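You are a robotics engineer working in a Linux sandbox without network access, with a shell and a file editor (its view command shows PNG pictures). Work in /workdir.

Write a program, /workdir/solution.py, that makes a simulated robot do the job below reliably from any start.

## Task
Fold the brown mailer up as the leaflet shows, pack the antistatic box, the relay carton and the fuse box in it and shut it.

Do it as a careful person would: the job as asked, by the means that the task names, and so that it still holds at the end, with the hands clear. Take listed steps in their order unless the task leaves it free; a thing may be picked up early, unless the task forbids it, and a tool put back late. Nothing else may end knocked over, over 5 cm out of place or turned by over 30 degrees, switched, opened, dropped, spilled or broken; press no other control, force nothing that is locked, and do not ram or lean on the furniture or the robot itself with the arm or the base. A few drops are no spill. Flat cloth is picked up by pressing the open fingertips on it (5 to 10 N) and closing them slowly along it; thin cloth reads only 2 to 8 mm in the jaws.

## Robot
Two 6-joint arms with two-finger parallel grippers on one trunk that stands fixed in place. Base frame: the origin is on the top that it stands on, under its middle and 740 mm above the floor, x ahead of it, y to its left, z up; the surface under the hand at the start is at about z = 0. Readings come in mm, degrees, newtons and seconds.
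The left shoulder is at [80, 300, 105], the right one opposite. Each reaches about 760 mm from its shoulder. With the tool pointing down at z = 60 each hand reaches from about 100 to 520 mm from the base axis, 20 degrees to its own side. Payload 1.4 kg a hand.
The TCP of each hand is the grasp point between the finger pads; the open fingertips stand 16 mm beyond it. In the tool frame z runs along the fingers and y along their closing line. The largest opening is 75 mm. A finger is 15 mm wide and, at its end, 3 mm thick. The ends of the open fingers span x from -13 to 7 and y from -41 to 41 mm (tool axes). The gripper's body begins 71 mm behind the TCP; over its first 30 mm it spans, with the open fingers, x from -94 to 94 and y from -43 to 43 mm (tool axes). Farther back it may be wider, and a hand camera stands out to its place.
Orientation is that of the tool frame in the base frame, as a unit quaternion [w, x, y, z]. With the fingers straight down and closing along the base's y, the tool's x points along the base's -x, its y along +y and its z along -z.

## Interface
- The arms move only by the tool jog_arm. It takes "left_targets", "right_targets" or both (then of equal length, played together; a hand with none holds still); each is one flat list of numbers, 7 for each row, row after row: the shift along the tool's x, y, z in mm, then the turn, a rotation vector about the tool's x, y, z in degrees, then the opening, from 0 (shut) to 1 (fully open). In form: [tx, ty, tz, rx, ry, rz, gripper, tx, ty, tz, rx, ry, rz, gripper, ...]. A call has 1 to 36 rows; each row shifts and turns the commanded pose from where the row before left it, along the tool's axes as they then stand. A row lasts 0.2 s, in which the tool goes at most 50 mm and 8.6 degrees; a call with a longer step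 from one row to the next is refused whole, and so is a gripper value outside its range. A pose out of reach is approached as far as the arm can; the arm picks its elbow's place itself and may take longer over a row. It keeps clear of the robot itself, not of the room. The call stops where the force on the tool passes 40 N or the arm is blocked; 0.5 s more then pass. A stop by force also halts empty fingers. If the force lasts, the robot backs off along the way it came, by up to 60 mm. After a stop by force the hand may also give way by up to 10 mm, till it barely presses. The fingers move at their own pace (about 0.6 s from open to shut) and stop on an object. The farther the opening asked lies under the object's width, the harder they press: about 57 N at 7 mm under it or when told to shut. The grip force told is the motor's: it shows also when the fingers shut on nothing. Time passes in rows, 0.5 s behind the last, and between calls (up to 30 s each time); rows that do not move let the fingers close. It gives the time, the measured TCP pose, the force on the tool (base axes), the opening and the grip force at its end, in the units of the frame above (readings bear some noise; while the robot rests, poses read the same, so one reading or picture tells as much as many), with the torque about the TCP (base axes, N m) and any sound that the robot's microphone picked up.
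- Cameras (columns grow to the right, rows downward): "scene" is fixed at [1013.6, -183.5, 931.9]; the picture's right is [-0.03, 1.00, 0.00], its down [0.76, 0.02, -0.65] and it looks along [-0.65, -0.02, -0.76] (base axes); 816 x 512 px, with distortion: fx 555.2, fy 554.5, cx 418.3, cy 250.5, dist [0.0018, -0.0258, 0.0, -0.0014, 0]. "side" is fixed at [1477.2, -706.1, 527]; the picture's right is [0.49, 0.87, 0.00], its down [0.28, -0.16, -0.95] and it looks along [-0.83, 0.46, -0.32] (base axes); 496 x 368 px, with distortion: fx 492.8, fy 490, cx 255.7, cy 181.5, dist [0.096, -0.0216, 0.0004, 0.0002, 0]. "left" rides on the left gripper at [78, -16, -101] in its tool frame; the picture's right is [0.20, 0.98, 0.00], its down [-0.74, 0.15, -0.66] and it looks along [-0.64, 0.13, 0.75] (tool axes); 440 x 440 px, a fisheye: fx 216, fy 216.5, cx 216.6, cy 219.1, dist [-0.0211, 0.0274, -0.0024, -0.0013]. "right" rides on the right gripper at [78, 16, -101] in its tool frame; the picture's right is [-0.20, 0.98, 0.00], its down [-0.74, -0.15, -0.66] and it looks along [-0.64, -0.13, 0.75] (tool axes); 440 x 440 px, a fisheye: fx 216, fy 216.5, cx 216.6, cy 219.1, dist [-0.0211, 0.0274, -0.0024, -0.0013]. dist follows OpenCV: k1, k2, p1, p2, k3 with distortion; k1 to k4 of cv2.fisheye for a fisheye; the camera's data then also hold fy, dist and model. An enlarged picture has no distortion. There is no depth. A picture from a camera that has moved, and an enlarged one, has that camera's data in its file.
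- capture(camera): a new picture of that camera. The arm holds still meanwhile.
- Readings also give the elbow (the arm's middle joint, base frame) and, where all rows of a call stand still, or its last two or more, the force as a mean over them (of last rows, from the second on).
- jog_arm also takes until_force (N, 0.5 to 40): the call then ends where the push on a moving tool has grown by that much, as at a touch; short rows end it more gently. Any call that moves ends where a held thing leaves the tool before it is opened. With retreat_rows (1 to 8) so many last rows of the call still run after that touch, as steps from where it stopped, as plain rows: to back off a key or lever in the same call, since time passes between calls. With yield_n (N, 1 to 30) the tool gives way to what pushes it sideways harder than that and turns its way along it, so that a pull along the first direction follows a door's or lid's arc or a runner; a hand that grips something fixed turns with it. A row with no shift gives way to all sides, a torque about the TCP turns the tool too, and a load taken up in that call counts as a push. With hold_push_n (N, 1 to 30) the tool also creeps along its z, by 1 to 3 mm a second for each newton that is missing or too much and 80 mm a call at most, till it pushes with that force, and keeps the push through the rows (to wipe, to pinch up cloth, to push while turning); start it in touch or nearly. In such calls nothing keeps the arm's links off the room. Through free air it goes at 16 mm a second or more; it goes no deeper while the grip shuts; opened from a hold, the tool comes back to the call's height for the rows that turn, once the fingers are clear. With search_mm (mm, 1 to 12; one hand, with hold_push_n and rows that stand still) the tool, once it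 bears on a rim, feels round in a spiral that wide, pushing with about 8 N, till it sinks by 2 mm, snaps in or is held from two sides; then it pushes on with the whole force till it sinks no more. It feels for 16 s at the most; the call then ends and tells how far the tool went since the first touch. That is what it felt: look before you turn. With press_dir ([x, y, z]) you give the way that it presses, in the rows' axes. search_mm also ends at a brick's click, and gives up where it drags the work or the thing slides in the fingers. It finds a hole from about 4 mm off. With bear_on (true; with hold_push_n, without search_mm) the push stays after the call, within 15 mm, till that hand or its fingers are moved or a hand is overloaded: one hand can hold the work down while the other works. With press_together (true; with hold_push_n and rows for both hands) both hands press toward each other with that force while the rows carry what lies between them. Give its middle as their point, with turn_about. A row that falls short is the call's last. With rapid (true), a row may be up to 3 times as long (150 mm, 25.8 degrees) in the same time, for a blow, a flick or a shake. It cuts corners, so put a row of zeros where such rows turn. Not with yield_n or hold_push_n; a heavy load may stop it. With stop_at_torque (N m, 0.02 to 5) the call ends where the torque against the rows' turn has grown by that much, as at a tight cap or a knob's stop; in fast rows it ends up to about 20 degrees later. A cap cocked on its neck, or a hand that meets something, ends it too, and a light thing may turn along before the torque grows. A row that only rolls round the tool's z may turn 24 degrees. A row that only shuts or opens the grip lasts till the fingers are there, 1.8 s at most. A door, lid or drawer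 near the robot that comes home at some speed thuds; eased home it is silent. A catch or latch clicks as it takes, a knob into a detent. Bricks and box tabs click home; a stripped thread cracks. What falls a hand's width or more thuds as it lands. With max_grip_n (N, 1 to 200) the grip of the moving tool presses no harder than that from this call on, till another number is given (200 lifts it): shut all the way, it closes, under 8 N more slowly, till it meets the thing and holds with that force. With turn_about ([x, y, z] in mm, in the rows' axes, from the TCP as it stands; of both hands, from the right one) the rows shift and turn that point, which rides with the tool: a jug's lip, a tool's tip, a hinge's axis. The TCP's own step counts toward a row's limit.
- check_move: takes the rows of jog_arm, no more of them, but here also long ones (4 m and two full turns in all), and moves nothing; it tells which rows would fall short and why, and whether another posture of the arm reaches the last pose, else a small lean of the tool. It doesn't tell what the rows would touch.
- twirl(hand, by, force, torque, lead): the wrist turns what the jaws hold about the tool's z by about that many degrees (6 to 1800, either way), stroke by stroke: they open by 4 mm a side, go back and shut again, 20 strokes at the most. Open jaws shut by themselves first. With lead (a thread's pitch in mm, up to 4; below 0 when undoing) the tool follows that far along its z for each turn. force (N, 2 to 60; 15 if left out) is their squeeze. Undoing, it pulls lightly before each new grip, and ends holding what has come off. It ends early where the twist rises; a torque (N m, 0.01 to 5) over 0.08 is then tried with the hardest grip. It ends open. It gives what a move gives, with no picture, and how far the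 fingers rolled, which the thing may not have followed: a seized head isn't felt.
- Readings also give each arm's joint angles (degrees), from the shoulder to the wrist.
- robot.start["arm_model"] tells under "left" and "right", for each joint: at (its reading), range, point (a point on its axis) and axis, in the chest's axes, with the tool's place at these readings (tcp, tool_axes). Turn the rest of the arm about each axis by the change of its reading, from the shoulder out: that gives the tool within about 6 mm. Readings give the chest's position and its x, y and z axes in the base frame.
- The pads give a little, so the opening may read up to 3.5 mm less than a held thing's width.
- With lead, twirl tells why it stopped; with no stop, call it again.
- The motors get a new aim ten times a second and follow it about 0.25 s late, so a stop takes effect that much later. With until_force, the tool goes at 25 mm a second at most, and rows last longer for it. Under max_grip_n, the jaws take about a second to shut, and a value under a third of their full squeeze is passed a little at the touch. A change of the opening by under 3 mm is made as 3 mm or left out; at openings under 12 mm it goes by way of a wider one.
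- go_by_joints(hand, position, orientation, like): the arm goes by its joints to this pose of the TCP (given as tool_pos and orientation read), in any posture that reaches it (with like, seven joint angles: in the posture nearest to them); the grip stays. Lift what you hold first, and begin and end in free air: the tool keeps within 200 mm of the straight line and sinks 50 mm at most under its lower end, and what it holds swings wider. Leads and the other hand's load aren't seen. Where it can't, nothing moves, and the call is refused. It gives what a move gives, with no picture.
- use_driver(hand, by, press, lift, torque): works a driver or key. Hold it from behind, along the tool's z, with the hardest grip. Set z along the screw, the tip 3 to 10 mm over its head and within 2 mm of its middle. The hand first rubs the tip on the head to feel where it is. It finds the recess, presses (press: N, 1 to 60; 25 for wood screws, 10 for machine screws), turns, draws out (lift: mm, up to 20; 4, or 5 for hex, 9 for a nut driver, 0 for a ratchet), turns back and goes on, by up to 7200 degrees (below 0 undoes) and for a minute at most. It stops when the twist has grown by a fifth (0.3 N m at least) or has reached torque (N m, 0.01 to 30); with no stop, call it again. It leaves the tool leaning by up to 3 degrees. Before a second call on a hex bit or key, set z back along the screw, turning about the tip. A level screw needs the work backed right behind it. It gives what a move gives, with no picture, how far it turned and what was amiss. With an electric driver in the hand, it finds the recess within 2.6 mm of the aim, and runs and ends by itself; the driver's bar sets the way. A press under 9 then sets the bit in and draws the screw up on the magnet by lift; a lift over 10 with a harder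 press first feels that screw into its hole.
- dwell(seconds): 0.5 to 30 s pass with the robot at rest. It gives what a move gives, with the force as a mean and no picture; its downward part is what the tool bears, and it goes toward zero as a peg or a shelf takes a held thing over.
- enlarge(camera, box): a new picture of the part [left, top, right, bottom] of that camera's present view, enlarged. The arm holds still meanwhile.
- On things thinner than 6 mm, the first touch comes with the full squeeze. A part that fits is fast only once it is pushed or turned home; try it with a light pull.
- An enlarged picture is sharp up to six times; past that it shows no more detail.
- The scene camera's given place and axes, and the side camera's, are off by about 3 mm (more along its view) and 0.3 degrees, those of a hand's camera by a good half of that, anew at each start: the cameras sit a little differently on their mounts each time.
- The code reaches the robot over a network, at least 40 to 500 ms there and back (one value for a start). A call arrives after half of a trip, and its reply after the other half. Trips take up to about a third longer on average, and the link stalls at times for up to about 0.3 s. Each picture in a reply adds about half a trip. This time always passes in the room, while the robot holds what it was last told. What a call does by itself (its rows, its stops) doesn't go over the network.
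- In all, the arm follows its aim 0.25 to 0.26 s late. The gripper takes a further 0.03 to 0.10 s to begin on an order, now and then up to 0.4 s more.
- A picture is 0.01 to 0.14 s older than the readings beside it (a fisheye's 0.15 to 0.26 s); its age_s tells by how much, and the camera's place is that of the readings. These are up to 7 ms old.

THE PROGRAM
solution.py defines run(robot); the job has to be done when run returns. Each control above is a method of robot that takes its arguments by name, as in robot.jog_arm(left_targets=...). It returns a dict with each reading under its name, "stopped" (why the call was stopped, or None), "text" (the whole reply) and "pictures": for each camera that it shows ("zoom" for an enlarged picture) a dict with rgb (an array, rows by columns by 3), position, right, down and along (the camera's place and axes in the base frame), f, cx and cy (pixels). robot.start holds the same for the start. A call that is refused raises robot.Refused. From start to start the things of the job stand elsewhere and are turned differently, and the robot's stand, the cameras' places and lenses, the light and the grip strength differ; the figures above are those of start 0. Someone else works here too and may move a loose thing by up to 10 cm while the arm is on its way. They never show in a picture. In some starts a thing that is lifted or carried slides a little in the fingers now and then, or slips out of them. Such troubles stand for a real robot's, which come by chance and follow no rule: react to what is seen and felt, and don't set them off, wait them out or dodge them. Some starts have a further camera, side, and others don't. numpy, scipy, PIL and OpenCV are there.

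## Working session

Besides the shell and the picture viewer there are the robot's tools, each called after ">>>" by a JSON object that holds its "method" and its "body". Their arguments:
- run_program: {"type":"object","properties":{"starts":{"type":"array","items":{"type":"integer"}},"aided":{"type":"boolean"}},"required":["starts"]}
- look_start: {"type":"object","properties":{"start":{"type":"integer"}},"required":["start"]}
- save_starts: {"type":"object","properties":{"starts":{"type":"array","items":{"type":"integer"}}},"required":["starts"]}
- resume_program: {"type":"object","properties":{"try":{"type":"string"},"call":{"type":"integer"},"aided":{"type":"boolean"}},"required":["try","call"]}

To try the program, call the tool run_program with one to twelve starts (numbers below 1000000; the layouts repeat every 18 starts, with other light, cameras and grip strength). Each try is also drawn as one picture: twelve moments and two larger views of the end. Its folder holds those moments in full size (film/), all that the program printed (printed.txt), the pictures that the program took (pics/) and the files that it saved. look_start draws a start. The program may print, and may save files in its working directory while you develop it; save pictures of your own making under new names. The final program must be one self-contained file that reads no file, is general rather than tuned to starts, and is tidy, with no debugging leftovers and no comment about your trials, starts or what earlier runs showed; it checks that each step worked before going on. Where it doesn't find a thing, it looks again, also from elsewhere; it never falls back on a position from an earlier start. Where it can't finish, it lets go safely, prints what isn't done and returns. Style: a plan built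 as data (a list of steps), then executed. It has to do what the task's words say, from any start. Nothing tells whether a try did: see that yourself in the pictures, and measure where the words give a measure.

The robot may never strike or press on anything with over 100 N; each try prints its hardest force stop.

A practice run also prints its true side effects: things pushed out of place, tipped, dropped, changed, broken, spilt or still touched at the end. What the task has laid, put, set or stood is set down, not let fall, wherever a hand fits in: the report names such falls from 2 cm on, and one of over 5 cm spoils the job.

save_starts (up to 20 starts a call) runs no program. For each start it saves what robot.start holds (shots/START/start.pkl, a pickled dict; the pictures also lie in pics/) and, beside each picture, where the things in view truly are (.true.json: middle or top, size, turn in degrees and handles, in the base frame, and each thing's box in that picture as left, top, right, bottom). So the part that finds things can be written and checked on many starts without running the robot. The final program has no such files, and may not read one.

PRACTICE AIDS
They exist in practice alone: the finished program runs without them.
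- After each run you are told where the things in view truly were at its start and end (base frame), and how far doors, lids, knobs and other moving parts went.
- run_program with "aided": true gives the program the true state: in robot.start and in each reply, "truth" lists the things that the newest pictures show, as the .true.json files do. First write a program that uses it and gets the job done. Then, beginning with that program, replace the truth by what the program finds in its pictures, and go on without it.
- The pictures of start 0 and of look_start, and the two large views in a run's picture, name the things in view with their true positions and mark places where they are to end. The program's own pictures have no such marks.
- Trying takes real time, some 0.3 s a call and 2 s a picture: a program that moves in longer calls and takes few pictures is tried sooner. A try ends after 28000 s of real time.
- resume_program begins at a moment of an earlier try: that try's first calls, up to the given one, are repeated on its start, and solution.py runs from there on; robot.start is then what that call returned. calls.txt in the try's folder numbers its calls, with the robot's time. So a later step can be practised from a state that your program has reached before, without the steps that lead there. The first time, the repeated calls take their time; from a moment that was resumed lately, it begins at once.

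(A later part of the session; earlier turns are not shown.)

>>> {"method": "run_program", "body": {"starts": [79,82,83,84,86,87,88,89,90,91,92,93], "aided": true}}

```text
start 79: the program ran to its end; ended at 821 s after 473 calls; force stops 0; side effects: none; picture: runs/072_start79/film.png
truly, at the start (base frame, mm): brown mailer middle [257.0, 270.0, 2.0], turned 100.0 degrees; antistatic box middle [412.0, -245.0, 9.0], turned -63.0 degrees; brown mailer inside top [253.0, 269.0, 3.0], turned 100.0 degrees; relay carton middle [153.0, 25.0, 9.0], turned 96.0 degrees; fuse box middle [302.0, -254.0, 9.0], turned 50.0 degrees; brown mailer front wall middle [355.0, 288.0, 2.0], turned to 0.0 degrees (shut 90.0, open 0.0); brown mailer right front ear middle [330.0, 420.0, 2.0], turned to -0.0 degrees (shut 90.0, open 0.0); brown mailer left front ear middle [378.0, 155.0, 2.0], turned to -0.0 degrees (shut 90.0, open 0.0); brown mailer right outer wall middle [231.0, 410.0, 2.0], turned to 0.0 degrees (shut 90.0, open 0.0); brown mailer left outer wall middle [282.0, 130.0, 2.0], turned to 0.0 degrees (shut 90.0, open 0.0); brown mailer right wall top middle [225.0, 447.0, 2.0], turned to 0.0 degrees (shut 90.0, open 0.0); brown mailer left wall top middle [289.0, 93.0, 2.0], turned to 0.0 degrees (shut 90.0, open 0.0); brown mailer back wall middle [158.0, 252.0, 2.0], turned to -0.0 degrees (shut 90.0, open 0.0); brown mailer right inner wall middle [218.0, 483.0, 2.0], turned to 0.0 degrees (shut 90.0, open 0.0); brown mailer left inner wall middle [295.0, 57.0, 2.0], turned to 0.0 degrees (shut 90.0, open 0.0); brown mailer right back ear middle [135.0, 385.0, 2.0], turned to 0.0 degrees (shut 90.0, open 0.0)
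truly, at the end (base frame, mm): brown mailer middle [368.0, 26.0, 2.0], turned 87.0 degrees; antistatic box middle [281.0, -333.0, 9.0], turned 13.0 degrees; brown mailer inside top [364.0, 26.0, 3.0], turned 87.0 degrees; relay carton middle [392.0, -339.0, 9.0], turned -16.0 degrees; fuse box middle [251.0, -264.0, 9.0], turned 59.0 degrees; brown mailer left wall top middle [361.0, -127.0, 57.0], turned to 34.5 degrees (shut 90.0, open 0.0); brown mailer left inner wall middle [363.0, -96.0, 72.0], turned to 75.4 degrees (shut 90.0, open 0.0); brown mailer left lid wing middle [265.0, -92.0, 130.0], turned to 3.2 degrees (shut 90.0, open 0.0); brown mailer right lid wing middle [276.0, 153.0, 130.0], turned to 0.0 degrees (shut 90.0, open 0.0); brown mailer left outer wall middle [362.0, -105.0, 28.0], turned to 49.8 degrees (shut 90.0, open 0.0); brown mailer right inner wall middle [379.0, 242.0, 3.0], turned to 0.3 degrees (shut 90.0, open 0.0); brown mailer right front ear middle [460.0, 150.0, 34.0], turned to -37.4 degrees (shut 90.0, open 0.0); brown mailer right wall top middle [377.0, 205.0, 2.0], turned to 0.1 degrees (shut 90.0, open 0.0); brown mailer left front ear middle [401.0, -83.0, 35.0], turned to 85.8 degrees (shut 90.0, open 0.0); brown mailer left back ear middle [324.0, -78.0, 37.0], turned to 88.1 degrees (shut 90.0, open 0.0); brown mailer right outer wall middle [375.0, 168.0, 2.0], turned to 0.4 degrees (shut 90.0, open 0.0)
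truly, parts that move: brown mailer front wall turns from 90 (shut) to 0 (open) degrees: 0 at the start, 0 to 160.5 on the way, 88.4 at the end; brown mailer right front ear turns from 90 (shut) to 0 (open) degrees: -0 at the start, -75.4 to 1.3 on the way, -37.4 at the end; brown mailer left front ear turns from 90 (shut) to 0 (open) degrees: -0 at the start, -75.4 to 153.6 on the way, 85.8 at the end; brown mailer right outer wall turns from 90 (shut) to 0 (open) degrees: 0 at the start, -4.1 to 1.3 on the way, 0.4 at the end; brown mailer left outer wall turns from 90 (shut) to 0 (open) degrees: 0 at the start, -0.1 to 90.5 on the way, 49.8 at the end; brown mailer right wall top turns from 90 (shut) to 0 (open) degrees: 0 at the start, -0.6 to 7.7 on the way, 0.1 at the end; brown mailer left wall top turns from 90 (shut) to 0 (open) degrees: 0 at the start, -2.8 to 60.9 on the way, 34.5 at the end; brown mailer back wall turns from 90 (shut) to 0 (open) degrees: -0 at the start, -0.1 to 87.7 on the way, 85.3 at the end

start 82: the program ran to its end; ended at 1128 s after 675 calls; force stops 0; side effects: none; picture: runs/072_start82/film.png
truly, at the start (base frame, mm): brown mailer middle [416.0, 293.0, 2.0], turned 112.0 degrees; antistatic box middle [242.0, -125.0, 9.0], turned -152.0 degrees; brown mailer inside top [412.0, 292.0, 3.0], turned 112.0 degrees; relay carton middle [389.0, -13.0, 9.0], turned 56.0 degrees; fuse box middle [422.0, -124.0, 9.0], turned -157.0 degrees; brown mailer back wall middle [323.0, 256.0, 2.0], turned to -0.0 degrees (shut 90.0, open 0.0); brown mailer front wall middle [509.0, 330.0, 2.0], turned to 0.0 degrees (shut 90.0, open 0.0); brown mailer right outer wall middle [364.0, 425.0, 2.0], turned to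 0.0 degrees (shut 90.0, open 0.0); brown mailer right back ear middle [274.0, 382.0, 2.0], turned to 0.0 degrees (shut 90.0, open 0.0); brown mailer left outer wall middle [469.0, 161.0, 2.0], turned to 0.0 degrees (shut 90.0, open 0.0); brown mailer left back ear middle [374.0, 131.0, 2.0], turned to 0.0 degrees (shut 90.0, open 0.0); brown mailer right front ear middle [459.0, 455.0, 2.0], turned to -0.0 degrees (shut 90.0, open 0.0); brown mailer right wall top middle [350.0, 460.0, 2.0], turned to 0.0 degrees (shut 90.0, open 0.0); brown mailer lid middle [231.0, 220.0, 2.0], turned to -0.0 degrees (shut 90.0, open 0.0); brown mailer left front ear middle [558.0, 204.0, 2.0], turned to -0.0 degrees (shut 90.0, open 0.0); brown mailer left wall top middle [482.0, 126.0, 2.0], turned to 0.0 degrees (shut 90.0, open 0.0)
truly, at the end (base frame, mm): brown mailer middle [342.0, 40.0, 2.0], turned 90.0 degrees; fuse box middle [369.0, 1.0, 12.0], turned -89.0 degrees; brown mailer left wall top middle [342.0, -66.0, 69.0], turned to 92.3 degrees (shut 90.0, open 0.0); brown mailer right wall top middle [342.0, 145.0, 69.0], turned to 94.0 degrees (shut 90.0, open 0.0); brown mailer left outer wall middle [342.0, -69.0, 36.0], turned to 89.6 degrees (shut 90.0, open 0.0); brown mailer right outer wall middle [342.0, 148.0, 36.0], turned to 89.6 degrees (shut 90.0, open 0.0); brown mailer left front ear middle [379.0, -65.0, 35.0], turned to 89.6 degrees (shut 90.0, open 0.0); brown mailer left lid wing middle [342.0, -56.0, 42.0], turned to 93.6 degrees (shut 90.0, open 0.0); brown mailer left inner wall middle [342.0, -62.0, 36.0], turned to 87.1 degrees (shut 90.0, open 0.0); brown mailer right lid wing middle [342.0, 135.0, 42.0], turned to 93.9 degrees (shut 90.0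, open 0.0); brown mailer right inner wall middle [342.0, 141.0, 36.0], turned to 85.4 degrees (shut 90.0, open 0.0); brown mailer lid middle [341.0, 40.0, 67.0], turned to 90.9 degrees (shut 90.0, open 0.0); brown mailer front wall middle [409.0, 40.0, 35.0], turned to 89.2 degrees (shut 90.0, open 0.0); brown mailer tuck flap middle [406.0, 40.0, 34.0], turned to 88.7 degrees (shut 90.0, open 0.0); brown mailer back wall middle [276.0, 40.0, 36.0], turned to 91.1 degrees (shut 90.0, open 0.0)
truly, parts that move: brown mailer back wall turns from 90 (shut) to 0 (open) degrees: -0 at the start, -0.1 to 91.1 on the way, 91.1 at the end; brown mailer front wall turns from 90 (shut) to 0 (open) degrees: 0 at the start, 0 to 147.1 on the way, 89.2 at the end; brown mailer right outer wall turns from 90 (shut) to 0 (open) degrees: 0 at the start, -1.3 to 90.4 on the way, 89.6 at the end; brown mailer right back ear turns from 90 (shut) to 0 (open) degrees: 0 at the start, -74.5 to 165.5 on the way, 89.6 at the end; brown mailer left outer wall turns from 90 (shut) to 0 (open) degrees: 0 at the start, -0.1 to 90.4 on the way, 89.6 at the end; brown mailer left back ear turns from 90 (shut) to 0 (open) degrees: 0 at the start, -74.5 to 172 on the way, 89.6 at the end; brown mailer right front ear turns from 90 (shut) to 0 (open) degrees: -0 at the start, -27.9 to 151.5 on the way, 89.6 at the end; brown mailer right wall top turns from 90 (shut) to 0 (open) degrees: 0 at the start, -1.1 to 98.4 on the way, 94 at the end

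start 83: the program ran to its end; ended at 1469 s after 750 calls; force stops 0; side effects: none; picture: runs/072_start83/film.png
truly, at the start (base frame, mm): brown mailer middle [226.0, 36.0, 2.0], turned 128.0 degrees; antistatic box middle [261.0, -257.0, 9.0], turned -96.0 degrees; brown mailer inside top [223.0, 33.0, 3.0], turned 128.0 degrees; relay carton middle [509.0, -117.0, 9.0], turned -80.0 degrees; fuse box middle [600.0, -184.0, 9.0], turned -46.0 degrees; brown mailer left inner wall middle [360.0, -135.0, 2.0], turned to 0.0 degrees (shut 90.0, open 0.0); brown mailer right front ear middle [221.0, 203.0, 2.0], turned to -0.0 degrees (shut 90.0, open 0.0); brown mailer left wall top middle [337.0, -106.0, 2.0], turned to 0.0 degrees (shut 90.0, open 0.0); brown mailer front wall middle [305.0, 98.0, 2.0], turned to 0.0 degrees (shut 90.0, open 0.0); brown mailer left back ear middle [231.0, -132.0, 2.0], turned to 0.0 degrees (shut 90.0, open 0.0); brown mailer left outer wall middle [314.0, -76.0, 2.0], turned to 0.0 degrees (shut 90.0, open 0.0); brown mailer left lid wing middle [144.0, -184.0, 2.0], turned to 0.0 degrees (shut 90.0, open 0.0); brown mailer left front ear middle [388.0, -9.0, 2.0], turned to -0.0 degrees (shut 90.0, open 0.0); brown mailer right outer wall middle [139.0, 148.0, 2.0], turned to 0.0 degrees (shut 90.0, open 0.0); brown mailer right wall top middle [115.0, 178.0, 2.0], turned to 0.0 degrees (shut 90.0, open 0.0); brown mailer right inner wall middle [93.0, 207.0, 2.0], turned to 0.0 degrees (shut 90.0, open 0.0)
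truly, at the end (base frame, mm): brown mailer middle [380.0, -44.0, 2.0], turned 92.0 degrees; antistatic box middle [356.0, -62.0, 12.0], turned 88.0 degrees; brown mailer right wall top middle [377.0, 61.0, 69.0], turned to 92.3 degrees (shut 90.0, open 0.0); brown mailer left wall top middle [383.0, -150.0, 69.0], turned to 93.5 degrees (shut 90.0, open 0.0); brown mailer right outer wall middle [377.0, 64.0, 36.0], turned to 89.6 degrees (shut 90.0, open 0.0); brown mailer right front ear middle [414.0, 62.0, 35.0], turned to 89.6 degrees (shut 90.0, open 0.0); brown mailer left outer wall middle [383.0, -153.0, 36.0], turned to 89.6 degrees (shut 90.0, open 0.0); brown mailer right lid wing middle [377.0, 52.0, 42.0], turned to 92.1 degrees (shut 90.0, open 0.0); brown mailer left front ear middle [420.0, -148.0, 35.0], turned to 89.6 degrees (shut 90.0, open 0.0); brown mailer right inner wall middle [377.0, 57.0, 36.0], turned to 87.1 degrees (shut 90.0, open 0.0); brown mailer left lid wing middle [383.0, -139.0, 42.0], turned to 94.6 degrees (shut 90.0, open 0.0); brown mailer left inner wall middle [383.0, -146.0, 36.0], turned to 85.9 degrees (shut 90.0, open 0.0); brown mailer lid middle [380.0, -44.0, 67.0], turned to 91.0 degrees (shut 90.0, open 0.0); brown mailer front wall middle [447.0, -42.0, 35.0], turned to 89.3 degrees (shut 90.0, open 0.0); brown mailer tuck flap middle [444.0, -43.0, 34.0], turned to 88.7 degrees (shut 90.0, open 0.0); brown mailer back wall middle [314.0, -46.0, 36.0], turned to 91.1 degrees (shut 90.0, open 0.0)
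truly, parts that move: brown mailer left inner wall turns from 90 (shut) to 0 (open) degrees: 0 at the start, 0 to 113.5 on the way, 85.9 at the end; brown mailer right front ear turns from 90 (shut) to 0 (open) degrees: -0 at the start, -74.5 to 151.9 on the way, 89.6 at the end; brown mailer left wall top turns from 90 (shut) to 0 (open) degrees: 0 at the start, -1 to 99 on the way, 93.5 at the end; brown mailer front wall turns from 90 (shut) to 0 (open) degrees: 0 at the start, 0 to 160.3 on the way, 89.3 at the end; brown mailer left back ear turns from 90 (shut) to 0 (open) degrees: 0 at the start, -75.7 to 161.4 on the way, 89.6 at the end; brown mailer left outer wall turns from 90 (shut) to 0 (open) degrees: 0 at the start, -4.2 to 90.4 on the way, 89.6 at the end; brown mailer left lid wing turns from 90 (shut) to 0 (open) degrees: 0 at the start, -1.5 to 171.8 on the way, 94.6 at the end; brown mailer left front ear turns from 90 (shut) to 0 (open) degrees: -0 at the start, -74.5 to 152.3 on the way, 89.6 at the end

start 84: the program ran to its end; ended at 1149 s after 672 calls; force stops 0; side effects: none; picture: runs/072_start84/film.png
truly, at the start (base frame, mm): brown mailer middle [252.0, 260.0, 2.0], turned 111.0 degrees; antistatic box middle [365.0, -238.0, 9.0], turned 41.0 degrees; brown mailer inside top [249.0, 258.0, 3.0], turned 111.0 degrees; relay carton middle [203.0, -43.0, 9.0], turned -28.0 degrees; fuse box middle [346.0, -79.0, 9.0], turned 20.0 degrees; brown mailer front wall middle [346.0, 296.0, 2.0], turned to 0.0 degrees (shut 90.0, open 0.0); brown mailer left front ear middle [394.0, 170.0, 2.0], turned to -0.0 degrees (shut 90.0, open 0.0); brown mailer right front ear middle [296.0, 421.0, 2.0], turned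 to -0.0 degrees (shut 90.0, open 0.0); brown mailer left outer wall middle [304.0, 127.0, 2.0], turned to 0.0 degrees (shut 90.0, open 0.0); brown mailer right outer wall middle [201.0, 392.0, 2.0], turned to 0.0 degrees (shut 90.0, open 0.0); brown mailer left wall top middle [318.0, 92.0, 2.0], turned to 0.0 degrees (shut 90.0, open 0.0); brown mailer right wall top middle [187.0, 427.0, 2.0], turned to 0.0 degrees (shut 90.0, open 0.0); brown mailer left inner wall middle [331.0, 58.0, 2.0], turned to 0.0 degrees (shut 90.0, open 0.0); brown mailer back wall middle [159.0, 223.0, 2.0], turned to -0.0 degrees (shut 90.0, open 0.0); brown mailer left back ear middle [209.0, 98.0, 2.0], turned to 0.0 degrees (shut 90.0, open 0.0); brown mailer right inner wall middle [174.0, 462.0, 2.0], turned to 0.0 degrees (shut 90.0, open 0.0)
truly, at the end (base frame, mm): brown mailer right wall top middle [344.0, 147.0, 69.0], turned to 93.6 degrees (shut 90.0, open 0.0); brown mailer left wall top middle [344.0, -64.0, 69.0], turned to 92.8 degrees (shut 90.0, open 0.0); brown mailer right outer wall middle [344.0, 150.0, 36.0], turned to 89.6 degrees (shut 90.0, open 0.0); brown mailer left outer wall middle [344.0, -67.0, 36.0], turned to 89.6 degrees (shut 90.0, open 0.0); brown mailer left lid wing middle [344.0, -55.0, 42.0], turned to 92.1 degrees (shut 90.0, open 0.0); brown mailer right lid wing middle [344.0, 137.0, 42.0], turned to 92.6 degrees (shut 90.0, open 0.0); brown mailer right inner wall middle [344.0, 143.0, 36.0], turned to 85.8 degrees (shut 90.0, open 0.0); brown mailer left inner wall middle [344.0, -60.0, 36.0], turned to 86.6 degrees (shut 90.0, open 0.0); brown mailer lid middle [344.0, 41.0, 67.0], turned to 90.9 degrees (shut 90.0, open 0.0); brown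 mailer front wall middle [411.0, 41.0, 35.0], turned to 89.2 degrees (shut 90.0, open 0.0); brown mailer tuck flap middle [408.0, 41.0, 34.0], turned to 88.7 degrees (shut 90.0, open 0.0); brown mailer back wall middle [278.0, 42.0, 36.0], turned to 91.1 degrees (shut 90.0, open 0.0)
truly, parts that move: brown mailer front wall turns from 90 (shut) to 0 (open) degrees: 0 at the start, 0 to 147.2 on the way, 89.2 at the end; brown mailer left front ear turns from 90 (shut) to 0 (open) degrees: -0 at the start, -27.9 to 163.9 on the way, 89.6 at the end; brown mailer right front ear turns from 90 (shut) to 0 (open) degrees: -0 at the start, -27.9 to 152 on the way, 89.6 at the end; brown mailer left outer wall turns from 90 (shut) to 0 (open) degrees: 0 at the start, -0.2 to 90.5 on the way, 89.6 at the end; brown mailer right outer wall turns from 90 (shut) to 0 (open) degrees: 0 at the start, -1.9 to 90.4 on the way, 89.6 at the end; brown mailer left wall top turns from 90 (shut) to 0 (open) degrees: 0 at the start, -0.9 to 98.2 on the way, 92.8 at the end; brown mailer right wall top turns from 90 (shut) to 0 (open) degrees: 0 at the start, -1.4 to 98.3 on the way, 93.6 at the end; brown mailer left inner wall turns from 90 (shut) to 0 (open) degrees: 0 at the start, -0.1 to 113.8 on the way, 86.6 at the end

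start 86: the program ran to its end; ended at 1024 s after 665 calls; force stops 0; side effects: none; picture: runs/072_start86/film.png
truly, at the start (base frame, mm): brown mailer middle [244.0, 217.0, 2.0], turned 101.0 degrees; antistatic box middle [307.0, -188.0, 9.0], turned 122.0 degrees; brown mailer inside top [240.0, 216.0, 3.0], turned 101.0 degrees; relay carton middle [394.0, -3.0, 9.0], turned -66.0 degrees; fuse box middle [135.0, -90.0, 9.0], turned 77.0 degrees; brown mailer front wall middle [342.0, 236.0, 2.0], turned to 0.0 degrees (shut 90.0, open 0.0); brown mailer right front ear middle [316.0, 368.0, 2.0], turned to -0.0 degrees (shut 90.0, open 0.0); brown mailer right outer wall middle [217.0, 357.0, 2.0], turned to 0.0 degrees (shut 90.0, open 0.0); brown mailer left front ear middle [366.0, 103.0, 2.0], turned to -0.0 degrees (shut 90.0, open 0.0); brown mailer right wall top middle [210.0, 394.0, 2.0], turned to 0.0 degrees (shut 90.0, open 0.0); brown mailer right inner wall middle [203.0, 430.0, 2.0], turned to 0.0 degrees (shut 90.0, open 0.0); brown mailer left outer wall middle [270.0, 77.0, 2.0], turned to 0.0 degrees (shut 90.0, open 0.0); brown mailer back wall middle [145.0, 198.0, 2.0], turned to -0.0 degrees (shut 90.0, open 0.0); brown mailer right back ear middle [121.0, 331.0, 2.0], turned to 0.0 degrees (shut 90.0, open 0.0); brown mailer left wall top middle [277.0, 40.0, 2.0], turned to 0.0 degrees (shut 90.0, open 0.0); brown mailer left inner wall middle [284.0, 4.0, 2.0], turned to 0.0 degrees (shut 90.0, open 0.0)
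truly, at the end (base frame, mm): brown mailer middle [368.0, 36.0, 2.0], turned 89.0 degrees; antistatic box middle [338.0, 23.0, 12.0], turned -83.0 degrees; brown mailer inside top [364.0, 36.0, 3.0], turned 89.0 degrees; relay carton middle [393.0, 74.0, 12.0], turned 86.0 degrees; fuse box middle [407.0, -23.0, 12.0], turned 89.0 degrees; brown mailer left lid wing middle [277.0, -85.0, 132.0], turned to 7.1 degrees (shut 90.0, open 0.0); brown mailer left wall top middle [367.0, -69.0, 69.0], turned to 91.4 degrees (shut 90.0, open 0.0); brown mailer right lid wing middle [278.0, 160.0, 131.0], turned to 0.0 degrees (shut 90.0, open 0.0); brown mailer right wall top middle [370.0, 141.0, 70.0], turned to 80.4 degrees (shut 90.0, open 0.0); brown mailer left outer wall middle [367.0, -72.0, 36.0], turned to 89.6 degrees (shut 90.0, open 0.0); brown mailer right outer wall middle [370.0, 145.0, 36.0], turned to 89.7 degrees (shut 90.0, open 0.0); brown mailer left inner wall middle [367.0, -65.0, 36.0], turned to 88.0 degrees (shut 90.0, open 0.0); brown mailer right inner wall middle [370.0, 138.0, 37.0], turned to 98.9 degrees (shut 90.0, open 0.0); brown mailer left back ear middle [330.0, -68.0, 35.0], turned to 89.6 degrees (shut 90.0, open 0.0); brown mailer right back ear middle [333.0, 142.0, 35.0], turned to 89.6 degrees (shut 90.0, open 0.0); brown mailer lid middle [276.0, 38.0, 130.0], turned to -21.6 degrees (shut 90.0, open 0.0)
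truly, parts that move: brown mailer front wall turns from 90 (shut) to 0 (open) degrees: 0 at the start, 0 to 147.3 on the way, 89.3 at the end; brown mailer right front ear turns from 90 (shut) to 0 (open) degrees: -0 at the start, -27.9 to 151.2 on the way, 89.6 at the end; brown mailer right outer wall turns from 90 (shut) to 0 (open) degrees: 0 at the start, -1.3 to 90.4 on the way, 89.7 at the end; brown mailer left front ear turns from 90 (shut) to 0 (open) degrees: -0 at the start, -27.9 to 162.3 on the way, 89.6 at the end; brown mailer right wall top turns from 90 (shut) to 0 (open) degrees: 0 at the start, -0.9 to 99.2 on the way, 80.4 at the end; brown mailer right inner wall turns from 90 (shut) to 0 (open) degrees: 0 at the start, 0 to 114.9 on the way, 98.9 at the end; brown mailer left outer wall turns from 90 (shut) to 0 (open) degrees: 0 at the start, -0.1 to 90.5 on the way, 89.6 at the end; brown mailer back wall turns from 90 (shut) to 0 (open) degrees: -0 at the start, -0.1 to 89.3 on the way, 89.3 at the end

start 87: the program ran to its end; ended at 1203 s after 748 calls; force stops 0; side effects: none; picture: runs/072_start87/film.png
truly, at the start (base frame, mm): brown mailer middle [282.0, 257.0, 2.0], turned 82.0 degrees; antistatic box middle [331.0, -174.0, 9.0], turned 116.0 degrees; brown mailer inside top [278.0, 257.0, 3.0], turned 82.0 degrees; relay carton middle [134.0, -42.0, 9.0], turned -96.0 degrees; fuse box middle [219.0, -155.0, 9.0], turned 1.0 degrees; brown mailer front wall middle [381.0, 243.0, 2.0], turned to 0.0 degrees (shut 90.0, open 0.0); brown mailer right front ear middle [399.0, 376.0, 2.0], turned to -0.0 degrees (shut 90.0, open 0.0); brown mailer right outer wall middle [301.0, 398.0, 2.0], turned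 to 0.0 degrees (shut 90.0, open 0.0); brown mailer right wall top middle [307.0, 435.0, 2.0], turned to 0.0 degrees (shut 90.0, open 0.0); brown mailer left front ear middle [361.0, 109.0, 2.0], turned to -0.0 degrees (shut 90.0, open 0.0); brown mailer right inner wall middle [312.0, 471.0, 2.0], turned to 0.0 degrees (shut 90.0, open 0.0); brown mailer back wall middle [182.0, 271.0, 2.0], turned to -0.0 degrees (shut 90.0, open 0.0); brown mailer right back ear middle [202.0, 404.0, 2.0], turned to 0.0 degrees (shut 90.0, open 0.0); brown mailer left outer wall middle [262.0, 116.0, 2.0], turned to 0.0 degrees (shut 90.0, open 0.0); brown mailer left wall top middle [256.0, 79.0, 2.0], turned to 0.0 degrees (shut 90.0, open 0.0); brown mailer left back ear middle [164.0, 137.0, 2.0], turned to 0.0 degrees (shut 90.0, open 0.0)
truly, at the end (base frame, mm): brown mailer middle [375.0, 37.0, 2.0], turned 87.0 degrees; brown mailer right wall top middle [380.0, 142.0, 69.0], turned to 93.5 degrees (shut 90.0, open 0.0); brown mailer left wall top middle [370.0, -68.0, 69.0], turned to 91.7 degrees (shut 90.0, open 0.0); brown mailer right outer wall middle [380.0, 145.0, 36.0], turned to 89.6 degrees (shut 90.0, open 0.0); brown mailer left outer wall middle [370.0, -72.0, 36.0], turned to 89.6 degrees (shut 90.0, open 0.0); brown mailer right lid wing middle [379.0, 133.0, 42.0], turned to 90.8 degrees (shut 90.0, open 0.0); brown mailer left lid wing middle [371.0, -60.0, 42.0], turned to 91.4 degrees (shut 90.0, open 0.0); brown mailer right inner wall middle [380.0, 138.0, 36.0], turned to 85.9 degrees (shut 90.0, open 0.0); brown mailer left inner wall middle [371.0, -65.0, 36.0], turned to 87.7 degrees (shut 90.0, open 0.0); brown mailer lid middle [375.0, 37.0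, 67.0], turned to 90.9 degrees (shut 90.0, open 0.0); brown mailer front wall middle [442.0, 34.0, 35.0], turned to 89.3 degrees (shut 90.0, open 0.0); brown mailer tuck flap middle [439.0, 34.0, 34.0], turned to 88.7 degrees (shut 90.0, open 0.0); brown mailer back wall middle [309.0, 40.0, 36.0], turned to 91.1 degrees (shut 90.0, open 0.0)
truly, parts that move: brown mailer front wall turns from 90 (shut) to 0 (open) degrees: 0 at the start, 0 to 160.1 on the way, 89.3 at the end; brown mailer right front ear turns from 90 (shut) to 0 (open) degrees: -0 at the start, -73.9 to 152.5 on the way, 89.6 at the end; brown mailer right outer wall turns from 90 (shut) to 0 (open) degrees: 0 at the start, -4.8 to 90.4 on the way, 89.6 at the end; brown mailer right wall top turns from 90 (shut) to 0 (open) degrees: 0 at the start, -1.5 to 98.4 on the way, 93.5 at the end; brown mailer left front ear turns from 90 (shut) to 0 (open) degrees: -0 at the start, -73.9 to 164.7 on the way, 89.6 at the end; brown mailer right inner wall turns from 90 (shut) to 0 (open) degrees: 0 at the start, -0.1 to 115.6 on the way, 85.9 at the end; brown mailer back wall turns from 90 (shut) to 0 (open) degrees: -0 at the start, -0.1 to 91.1 on the way, 91.1 at the end; brown mailer right back ear turns from 90 (shut) to 0 (open) degrees: 0 at the start, -69.2 to 161.9 on the way, 89.6 at the end

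start 88: the program ran to its end; ended at 1121 s after 688 calls; force stops 1, the hardest at 40 N; side effects: none; picture: runs/072_start88/film.png
truly, at the start (base frame, mm): brown mailer middle [326.0, 269.0, 2.0], turned 71.0 degrees; antistatic box middle [86.0, 96.0, 9.0], turned 172.0 degrees; brown mailer inside top [322.0, 270.0, 3.0], turned 71.0 degrees; relay carton middle [379.0, -155.0, 9.0], turned 18.0 degrees; fuse box middle [441.0, -42.0, 9.0], turned 98.0 degrees; brown mailer front wall middle [421.0, 236.0, 2.0], turned to 0.0 degrees (shut 90.0, open 0.0); brown mailer right front ear middle [464.0, 364.0, 2.0], turned to -0.0 degrees (shut 90.0, open 0.0); brown mailer right outer wall middle [372.0, 404.0, 2.0], turned to 0.0 degrees (shut 90.0, open 0.0); brown mailer right wall top middle [384.0, 439.0, 2.0], turned to 0.0 degrees (shut 90.0, open 0.0); brown mailer back wall middle [231.0, 302.0, 2.0], turned to -0.0 degrees (shut 90.0, open 0.0); brown mailer right inner wall middle [396.0, 474.0, 2.0], turned to 0.0 degrees (shut 90.0, open 0.0); brown mailer right back ear middle [276.0, 429.0, 2.0], turned to 0.0 degrees (shut 90.0, open 0.0); brown mailer left front ear middle [376.0, 109.0, 2.0], turned to -0.0 degrees (shut 90.0, open 0.0); brown mailer left outer wall middle [280.0, 134.0, 2.0], turned to 0.0 degrees (shut 90.0, open 0.0); brown mailer left wall top middle [268.0, 99.0, 2.0], turned to 0.0 degrees (shut 90.0, open 0.0); brown mailer left back ear middle [189.0, 173.0, 2.0], turned to 0.0 degrees (shut 90.0, open 0.0)
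truly, at the end (base frame, mm): brown mailer middle [343.0, 34.0, 2.0], turned 88.0 degrees; antistatic box middle [309.0, 16.0, 12.0], turned -94.0 degrees; brown mailer inside top [339.0, 34.0, 3.0], turned 88.0 degrees; relay carton middle [375.0, 77.0, 12.0], turned 88.0 degrees; fuse box middle [369.0, -7.0, 12.0], turned 88.0 degrees; brown mailer left wall top middle [340.0, -71.0, 69.0], turned to 92.9 degrees (shut 90.0, open 0.0); brown mailer right wall top middle [346.0, 139.0, 69.0], turned to 93.6 degrees (shut 90.0, open 0.0); brown mailer left outer wall middle [339.0, -75.0, 36.0], turned to 89.6 degrees (shut 90.0, open 0.0); brown mailer right outer wall middle [346.0, 142.0, 36.0], turned to 89.6 degrees (shut 90.0, open 0.0); brown mailer left front ear middle [376.0, -73.0, 35.0], turned to 89.6 degrees (shut 90.0, open 0.0); brown mailer left lid wing middle [340.0, -63.0, 42.0], turned to 91.6 degrees (shut 90.0, open 0.0); brown mailer right lid wing middle [346.0, 129.0, 42.0], turned to 93.9 degrees (shut 90.0, open 0.0); brown mailer left inner wall middle [340.0, -68.0, 36.0], turned to 86.5 degrees (shut 90.0, open 0.0); brown mailer right inner wall middle [346.0, 135.0, 36.0], turned to 85.8 degrees (shut 90.0, open 0.0); brown mailer lid middle [343.0, 34.0, 67.0], turned to 91.0 degrees (shut 90.0, open 0.0); brown mailer front wall middle [410.0, 32.0, 35.0], turned to 89.3 degrees (shut 90.0, open 0.0)
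truly, parts that move: brown mailer front wall turns from 90 (shut) to 0 (open) degrees: 0 at the start, 0 to 146.2 on the way, 89.3 at the end; brown mailer right front ear turns from 90 (shut) to 0 (open) degrees: -0 at the start, -26.4 to 151.3 on the way, 89.6 at the end; brown mailer right outer wall turns from 90 (shut) to 0 (open) degrees: 0 at the start, -1.3 to 90.4 on the way, 89.6 at the end; brown mailer right wall top turns from 90 (shut) to 0 (open) degrees: 0 at the start, -0.9 to 98.3 on the way, 93.6 at the end; brown mailer back wall turns from 90 (shut) to 0 (open) degrees: -0 at the start, -0.1 to 91.1 on the way, 91.1 at the end; brown mailer right inner wall turns from 90 (shut) to 0 (open) degrees: 0 at the start, 0 to 113.9 on the way, 85.8 at the end; brown mailer right back ear turns from 90 (shut) to 0 (open) degrees: 0 at the start, -73.1 to 165.1 on the way, 89.6 at the end; brown mailer left front ear turns from 90 (shut) to 0 (open) degrees: -0 at the start, -26.4 to 163.9 on the way, 89.6 at the end

start 89: the program ran to its end; ended at 1171 s after 685 calls; force stops 0; side effects: none; picture: runs/072_start89/film.png
truly, at the start (base frame, mm): brown mailer middle [305.0, 212.0, 2.0], turned 83.0 degrees; antistatic box middle [364.0, -275.0, 9.0], turned -27.0 degrees; brown mailer inside top [301.0, 212.0, 3.0], turned 83.0 degrees; relay carton middle [409.0, -85.0, 9.0], turned -151.0 degrees; fuse box middle [131.0, -38.0, 9.0], turned 134.0 degrees; brown mailer right front ear middle [420.0, 333.0, 2.0], turned to -0.0 degrees (shut 90.0, open 0.0); brown mailer right outer wall middle [323.0, 353.0, 2.0], turned to 0.0 degrees (shut 90.0, open 0.0); brown mailer front wall middle [404.0, 199.0, 2.0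], turned to 0.0 degrees (shut 90.0, open 0.0); brown mailer right wall top middle [328.0, 390.0, 2.0], turned to 0.0 degrees (shut 90.0, open 0.0); brown mailer right inner wall middle [332.0, 427.0, 2.0], turned to 0.0 degrees (shut 90.0, open 0.0); brown mailer right back ear middle [224.0, 358.0, 2.0], turned to 0.0 degrees (shut 90.0, open 0.0); brown mailer back wall middle [205.0, 225.0, 2.0], turned to -0.0 degrees (shut 90.0, open 0.0); brown mailer left front ear middle [386.0, 66.0, 2.0], turned to -0.0 degrees (shut 90.0, open 0.0); brown mailer left outer wall middle [287.0, 71.0, 2.0], turned to 0.0 degrees (shut 90.0, open 0.0); brown mailer right lid wing middle [121.0, 359.0, 2.0], turned to 0.0 degrees (shut 90.0, open 0.0); brown mailer left wall top middle [282.0, 34.0, 2.0], turned to 0.0 degrees (shut 90.0, open 0.0)
truly, at the end (base frame, mm): brown mailer middle [356.0, 37.0, 2.0], turned 90.0 degrees; antistatic box middle [321.0, 15.0, 12.0], turned 89.0 degrees; brown mailer inside top [352.0, 37.0, 3.0], turned 90.0 degrees; relay carton middle [383.0, 78.0, 12.0], turned -91.0 degrees; fuse box middle [380.0, -5.0, 12.0], turned -90.0 degrees; brown mailer left wall top middle [356.0, -68.0, 69.0], turned to 92.8 degrees (shut 90.0, open 0.0); brown mailer right wall top middle [356.0, 142.0, 69.0], turned to 93.9 degrees (shut 90.0, open 0.0); brown mailer right outer wall middle [356.0, 145.0, 36.0], turned to 89.6 degrees (shut 90.0, open 0.0); brown mailer left outer wall middle [356.0, -72.0, 36.0], turned to 89.6 degrees (shut 90.0, open 0.0); brown mailer right front ear middle [393.0, 142.0, 35.0], turned to 89.6 degrees (shut 90.0, open 0.0); brown mailer right lid wing middle [356.0, 133.0, 42.0], turned to 91.5 degrees (shut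 90.0, open 0.0); brown mailer left lid wing middle [356.0, -59.0, 42.0], turned to 92.1 degrees (shut 90.0, open 0.0); brown mailer left inner wall middle [356.0, -65.0, 36.0], turned to 86.6 degrees (shut 90.0, open 0.0); brown mailer right inner wall middle [356.0, 138.0, 36.0], turned to 85.5 degrees (shut 90.0, open 0.0); brown mailer lid middle [356.0, 37.0, 67.0], turned to 90.9 degrees (shut 90.0, open 0.0); brown mailer front wall middle [423.0, 37.0, 35.0], turned to 89.2 degrees (shut 90.0, open 0.0)
truly, parts that move: brown mailer right front ear turns from 90 (shut) to 0 (open) degrees: -0 at the start, -72.6 to 150 on the way, 89.6 at the end; brown mailer right outer wall turns from 90 (shut) to 0 (open) degrees: 0 at the start, -4 to 90.4 on the way, 89.6 at the end; brown mailer front wall turns from 90 (shut) to 0 (open) degrees: 0 at the start, 0 to 159.7 on the way, 89.2 at the end; brown mailer right wall top turns from 90 (shut) to 0 (open) degrees: 0 at the start, -1.1 to 99.1 on the way, 93.9 at the end; brown mailer right inner wall turns from 90 (shut) to 0 (open) degrees: 0 at the start, 0 to 114.5 on the way, 85.5 at the end; brown mailer right back ear turns from 90 (shut) to 0 (open) degrees: 0 at the start, -73.3 to 167.9 on the way, 89.6 at the end; brown mailer back wall turns from 90 (shut) to 0 (open) degrees: -0 at the start, -0.1 to 91.1 on the way, 91.1 at the end; brown mailer left front ear turns from 90 (shut) to 0 (open) degrees: -0 at the start, -72.6 to 152.1 on the way, 89.6 at the end

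start 90: the program ran to its end; ended at 1189 s after 694 calls; force stops 0; side effects: none; picture: runs/072_start90/film.png
truly, at the start (base frame, mm): brown mailer middle [294.0, -70.0, 2.0], turned 100.0 degrees; antistatic box middle [561.0, -452.0, 9.0], turned -44.0 degrees; brown mailer inside top [290.0, -71.0, 3.0], turned 100.0 degrees; relay carton middle [516.0, -112.0, 9.0], turned 39.0 degrees; fuse box middle [452.0, -293.0, 9.0], turned -65.0 degrees; brown mailer left inner wall middle [331.0, -283.0, 2.0], turned to 0.0 degrees (shut 90.0, open 0.0); brown mailer left wall top middle [325.0, -247.0, 2.0], turned to 0.0 degrees (shut 90.0, open 0.0); brown mailer left front ear middle [415.0, -186.0, 2.0], turned to -0.0 degrees (shut 90.0, open 0.0); brown mailer left outer wall middle [318.0, -210.0, 2.0], turned to 0.0 degrees (shut 90.0, open 0.0); brown mailer left back ear middle [219.0, -220.0, 2.0], turned to 0.0 degrees (shut 90.0, open 0.0); brown mailer right inner wall middle [257.0, 144.0, 2.0], turned to 0.0 degrees (shut 90.0, open 0.0); brown mailer right front ear middle [368.0, 80.0, 2.0], turned to -0.0 degrees (shut 90.0, open 0.0); brown mailer right wall top middle [263.0, 107.0, 2.0], turned to 0.0 degrees (shut 90.0, open 0.0); brown mailer front wall middle [393.0, -53.0, 2.0], turned to 0.0 degrees (shut 90.0, open 0.0); brown mailer right outer wall middle [269.0, 71.0, 2.0], turned to 0.0 degrees (shut 90.0, open 0.0); brown mailer left lid wing middle [117.0, -225.0, 2.0], turned to 0.0 degrees (shut 90.0, open 0.0)
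truly, at the end (base frame, mm): brown mailer middle [351.0, -37.0, 2.0], turned 90.0 degrees; brown mailer right wall top middle [351.0, 68.0, 69.0], turned to 92.2 degrees (shut 90.0, open 0.0); brown mailer left wall top middle [351.0, -142.0, 69.0], turned to 93.9 degrees (shut 90.0, open 0.0); brown mailer right outer wall middle [351.0, 71.0, 36.0], turned to 89.6 degrees (shut 90.0, open 0.0); brown mailer left outer wall middle [351.0, -146.0, 36.0], turned to 89.6 degrees (shut 90.0, open 0.0); brown mailer right lid wing middle [351.0, 59.0, 42.0], turned to 91.5 degrees (shut 90.0, open 0.0); brown mailer left front ear middle [387.0, -142.0, 35.0], turned to 89.6 degrees (shut 90.0, open 0.0); brown mailer right inner wall middle [351.0, 64.0, 36.0], turned to 87.2 degrees (shut 90.0, open 0.0); brown mailer left lid wing middle [350.0, -133.0, 42.0], turned to 91.7 degrees (shut 90.0, open 0.0); brown mailer left inner wall middle [351.0, -138.0, 36.0], turned to 85.5 degrees (shut 90.0, open 0.0); brown mailer lid middle [350.0, -37.0, 67.0], turned to 90.9 degrees (shut 90.0, open 0.0); brown mailer front wall middle [418.0, -37.0, 35.0], turned to 89.3 degrees (shut 90.0, open 0.0); brown mailer tuck flap middle [415.0, -37.0, 34.0], turned to 88.7 degrees (shut 90.0, open 0.0); brown mailer back wall middle [285.0, -37.0, 36.0], turned to 91.1 degrees (shut 90.0, open 0.0)
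truly, parts that move: brown mailer left inner wall turns from 90 (shut) to 0 (open) degrees: 0 at the start, 0 to 113.2 on the way, 85.5 at the end; brown mailer left wall top turns from 90 (shut) to 0 (open) degrees: 0 at the start, -1.3 to 98.3 on the way, 93.9 at the end; brown mailer left front ear turns from 90 (shut) to 0 (open) degrees: -0 at the start, -28.5 to 150.2 on the way, 89.6 at the end; brown mailer left outer wall turns from 90 (shut) to 0 (open) degrees: 0 at the start, -2.1 to 90.4 on the way, 89.6 at the end; brown mailer left back ear turns from 90 (shut) to 0 (open) degrees: 0 at the start, -73.8 to 166.3 on the way, 89.6 at the end; brown mailer right inner wall turns from 90 (shut) to 0 (open) degrees: 0 at the start, -0.1 to 115 on the way, 87.2 at the end; brown mailer right front ear turns from 90 (shut) to 0 (open) degrees: -0 at the start, -28.5 to 163.2 on the way, 89.6 at the end; brown mailer right wall top turns from 90 (shut) to 0 (open) degrees: 0 at the start, 0 to 98.3 on the way, 92.2 at the end

start 91: the program ran to its end; ended at 1246 s after 722 calls; force stops 1, the hardest at 40 N; side effects: none; picture: runs/072_start91/film.png
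truly, at the start (base frame, mm): brown mailer middle [274.0, 231.0, 2.0], turned 112.0 degrees; antistatic box middle [121.0, -80.0, 9.0], turned -18.0 degrees; brown mailer inside top [270.0, 230.0, 3.0], turned 112.0 degrees; relay carton middle [329.0, -202.0, 9.0], turned 40.0 degrees; fuse box middle [414.0, -94.0, 9.0], turned 42.0 degrees; brown mailer front wall middle [367.0, 269.0, 2.0], turned to 0.0 degrees (shut 90.0, open 0.0); brown mailer right front ear middle [315.0, 393.0, 2.0], turned to -0.0 degrees (shut 90.0, open 0.0); brown mailer left front ear middle [416.0, 143.0, 2.0], turned to -0.0 degrees (shut 90.0, open 0.0); brown mailer right outer wall middle [221.0, 363.0, 2.0], turned to 0.0 degrees (shut 90.0, open 0.0); brown mailer left outer wall middle [327.0, 99.0, 2.0], turned to 0.0 degrees (shut 90.0, open 0.0); brown mailer right wall top middle [207.0, 398.0, 2.0], turned to 0.0 degrees (shut 90.0, open 0.0); brown mailer left wall top middle [341.0, 64.0, 2.0], turned to 0.0 degrees (shut 90.0, open 0.0); brown mailer back wall middle [180.0, 194.0, 2.0], turned to -0.0 degrees (shut 90.0, open 0.0); brown mailer right inner wall middle [193.0, 432.0, 2.0], turned to 0.0 degrees (shut 90.0, open 0.0); brown mailer right back ear middle [131.0, 319.0, 2.0], turned to 0.0 degrees (shut 90.0, open 0.0); brown mailer left inner wall middle [355.0, 30.0, 2.0], turned to 0.0 degrees (shut 90.0, open 0.0)
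truly, at the end (base frame, mm): brown mailer middle [331.0, 37.0, 2.0], turned 90.0 degrees; antistatic box middle [307.0, 21.0, 12.0], turned -90.0 degrees; brown mailer right wall top middle [331.0, 143.0, 69.0], turned to 93.3 degrees (shut 90.0, open 0.0); brown mailer left wall top middle [332.0, -68.0, 69.0], turned to 93.0 degrees (shut 90.0, open 0.0); brown mailer right outer wall middle [331.0, 146.0, 36.0], turned to 89.6 degrees (shut 90.0, open 0.0); brown mailer left outer wall middle [332.0, -71.0, 36.0], turned to 89.6 degrees (shut 90.0, open 0.0); brown mailer left front ear middle [368.0, -68.0, 35.0], turned to 89.6 degrees (shut 90.0, open 0.0); brown mailer right lid wing middle [331.0, 133.0, 42.0], turned to 92.0 degrees (shut 90.0, open 0.0); brown mailer right inner wall middle [331.0, 139.0, 36.0], turned to 86.1 degrees (shut 90.0, open 0.0); brown mailer left lid wing middle [332.0, -59.0, 42.0], turned to 91.7 degrees (shut 90.0, open 0.0); brown mailer left inner wall middle [332.0, -64.0, 36.0], turned to 86.4 degrees (shut 90.0, open 0.0); brown mailer lid middle [331.0, 37.0, 67.0], turned to 90.9 degrees (shut 90.0, open 0.0); brown mailer front wall middle [398.0, 38.0, 35.0], turned to 89.2 degrees (shut 90.0, open 0.0); brown mailer tuck flap middle [395.0, 38.0, 34.0], turned to 88.7 degrees (shut 90.0, open 0.0); brown mailer back wall middle [265.0, 37.0, 36.0], turned to 91.1 degrees (shut 90.0, open 0.0)
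truly, parts that move: brown mailer front wall turns from 90 (shut) to 0 (open) degrees: 0 at the start, 0 to 158.8 on the way, 89.2 at the end; brown mailer right front ear turns from 90 (shut) to 0 (open) degrees: -0 at the start, -69.4 to 152 on the way, 89.6 at the end; brown mailer left front ear turns from 90 (shut) to 0 (open) degrees: -0 at the start, -69.4 to 152.4 on the way, 89.6 at the end; brown mailer right outer wall turns from 90 (shut) to 0 (open) degrees: 0 at the start, -1.4 to 90.4 on the way, 89.6 at the end; brown mailer left outer wall turns from 90 (shut) to 0 (open) degrees: 0 at the start, -0.1 to 90.4 on the way, 89.6 at the end; brown mailer right wall top turns from 90 (shut) to 0 (open) degrees: 0 at the start, -1.1 to 99.4 on the way, 93.3 at the end; brown mailer left wall top turns from 90 (shut) to 0 (open) degrees: 0 at the start, -1.2 to 98.9 on the way, 93 at the end; brown mailer back wall turns from 90 (shut) to 0 (open) degrees: -0 at the start, -0.1 to 91.1 on the way, 91.1 at the end

start 92: the program ran to its end; ended at 1394 s after 713 calls; force stops 0; side effects: none; picture: runs/072_start92/film.png
truly, at the start (base frame, mm): brown mailer middle [307.0, 226.0, 2.0], turned 90.0 degrees; antistatic box middle [378.0, -204.0, 9.0], turned 66.0 degrees; brown mailer inside top [303.0, 226.0, 3.0], turned 90.0 degrees; relay carton middle [251.0, -230.0, 9.0], turned -166.0 degrees; fuse box middle [319.0, -94.0, 9.0], turned -144.0 degrees; brown mailer right front ear middle [406.0, 361.0, 2.0], turned to -0.0 degrees (shut 90.0, open 0.0); brown mailer front wall middle [408.0, 227.0, 2.0], turned to 0.0 degrees (shut 90.0, open 0.0); brown mailer right outer wall middle [307.0, 369.0, 2.0], turned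 to 0.0 degrees (shut 90.0, open 0.0); brown mailer right wall top middle [307.0, 406.0, 2.0], turned to 0.0 degrees (shut 90.0, open 0.0); brown mailer right inner wall middle [306.0, 443.0, 2.0], turned to 0.0 degrees (shut 90.0, open 0.0); brown mailer right back ear middle [208.0, 361.0, 2.0], turned to 0.0 degrees (shut 90.0, open 0.0); brown mailer back wall middle [207.0, 226.0, 2.0], turned to -0.0 degrees (shut 90.0, open 0.0); brown mailer left front ear middle [407.0, 92.0, 2.0], turned to -0.0 degrees (shut 90.0, open 0.0); brown mailer left outer wall middle [308.0, 84.0, 2.0], turned to 0.0 degrees (shut 90.0, open 0.0); brown mailer left wall top middle [308.0, 46.0, 2.0], turned to 0.0 degrees (shut 90.0, open 0.0); brown mailer left back ear middle [209.0, 91.0, 2.0], turned to 0.0 degrees (shut 90.0, open 0.0)
truly, at the end (base frame, mm): brown mailer middle [353.0, 37.0, 2.0], turned 91.0 degrees; antistatic box middle [330.0, 18.0, 12.0], turned 90.0 degrees; brown mailer inside top [349.0, 37.0, 3.0], turned 91.0 degrees; brown mailer left wall top middle [355.0, -68.0, 69.0], turned to 92.2 degrees (shut 90.0, open 0.0); brown mailer right wall top middle [350.0, 142.0, 69.0], turned to 93.9 degrees (shut 90.0, open 0.0); brown mailer left outer wall middle [355.0, -72.0, 36.0], turned to 89.6 degrees (shut 90.0, open 0.0); brown mailer right outer wall middle [350.0, 145.0, 36.0], turned to 89.6 degrees (shut 90.0, open 0.0); brown mailer left front ear middle [392.0, -68.0, 35.0], turned to 89.6 degrees (shut 90.0, open 0.0); brown mailer left lid wing middle [355.0, -59.0, 42.0], turned to 92.3 degrees (shut 90.0, open 0.0); brown mailer right lid wing middle [351.0, 133.0, 42.0], turned to 91.9 degrees (shut 90.0, open 0.0); brown mailer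 left inner wall middle [355.0, -65.0, 36.0], turned to 87.1 degrees (shut 90.0, open 0.0); brown mailer right inner wall middle [351.0, 138.0, 36.0], turned to 85.4 degrees (shut 90.0, open 0.0); brown mailer lid middle [352.0, 37.0, 67.0], turned to 91.0 degrees (shut 90.0, open 0.0); brown mailer front wall middle [420.0, 38.0, 35.0], turned to 89.3 degrees (shut 90.0, open 0.0); brown mailer tuck flap middle [417.0, 38.0, 34.0], turned to 88.7 degrees (shut 90.0, open 0.0); brown mailer back wall middle [287.0, 35.0, 36.0], turned to 91.1 degrees (shut 90.0, open 0.0)
truly, parts that move: brown mailer right front ear turns from 90 (shut) to 0 (open) degrees: -0 at the start, -72.6 to 150.5 on the way, 89.6 at the end; brown mailer front wall turns from 90 (shut) to 0 (open) degrees: 0 at the start, 0 to 159.7 on the way, 89.3 at the end; brown mailer right outer wall turns from 90 (shut) to 0 (open) degrees: 0 at the start, -2 to 90.4 on the way, 89.6 at the end; brown mailer right wall top turns from 90 (shut) to 0 (open) degrees: 0 at the start, -1.8 to 99.2 on the way, 93.9 at the end; brown mailer right inner wall turns from 90 (shut) to 0 (open) degrees: 0 at the start, -0.1 to 108.8 on the way, 85.4 at the end; brown mailer right back ear turns from 90 (shut) to 0 (open) degrees: 0 at the start, -74.4 to 170.6 on the way, 89.6 at the end; brown mailer back wall turns from 90 (shut) to 0 (open) degrees: -0 at the start, -0.1 to 91.1 on the way, 91.1 at the end; brown mailer left front ear turns from 90 (shut) to 0 (open) degrees: -0 at the start, -72.6 to 157.7 on the way, 89.6 at the end

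start 93: the program ran to its end; ended at 1267 s after 710 calls; force stops 0; side effects: none; picture: runs/072_start93/film.png
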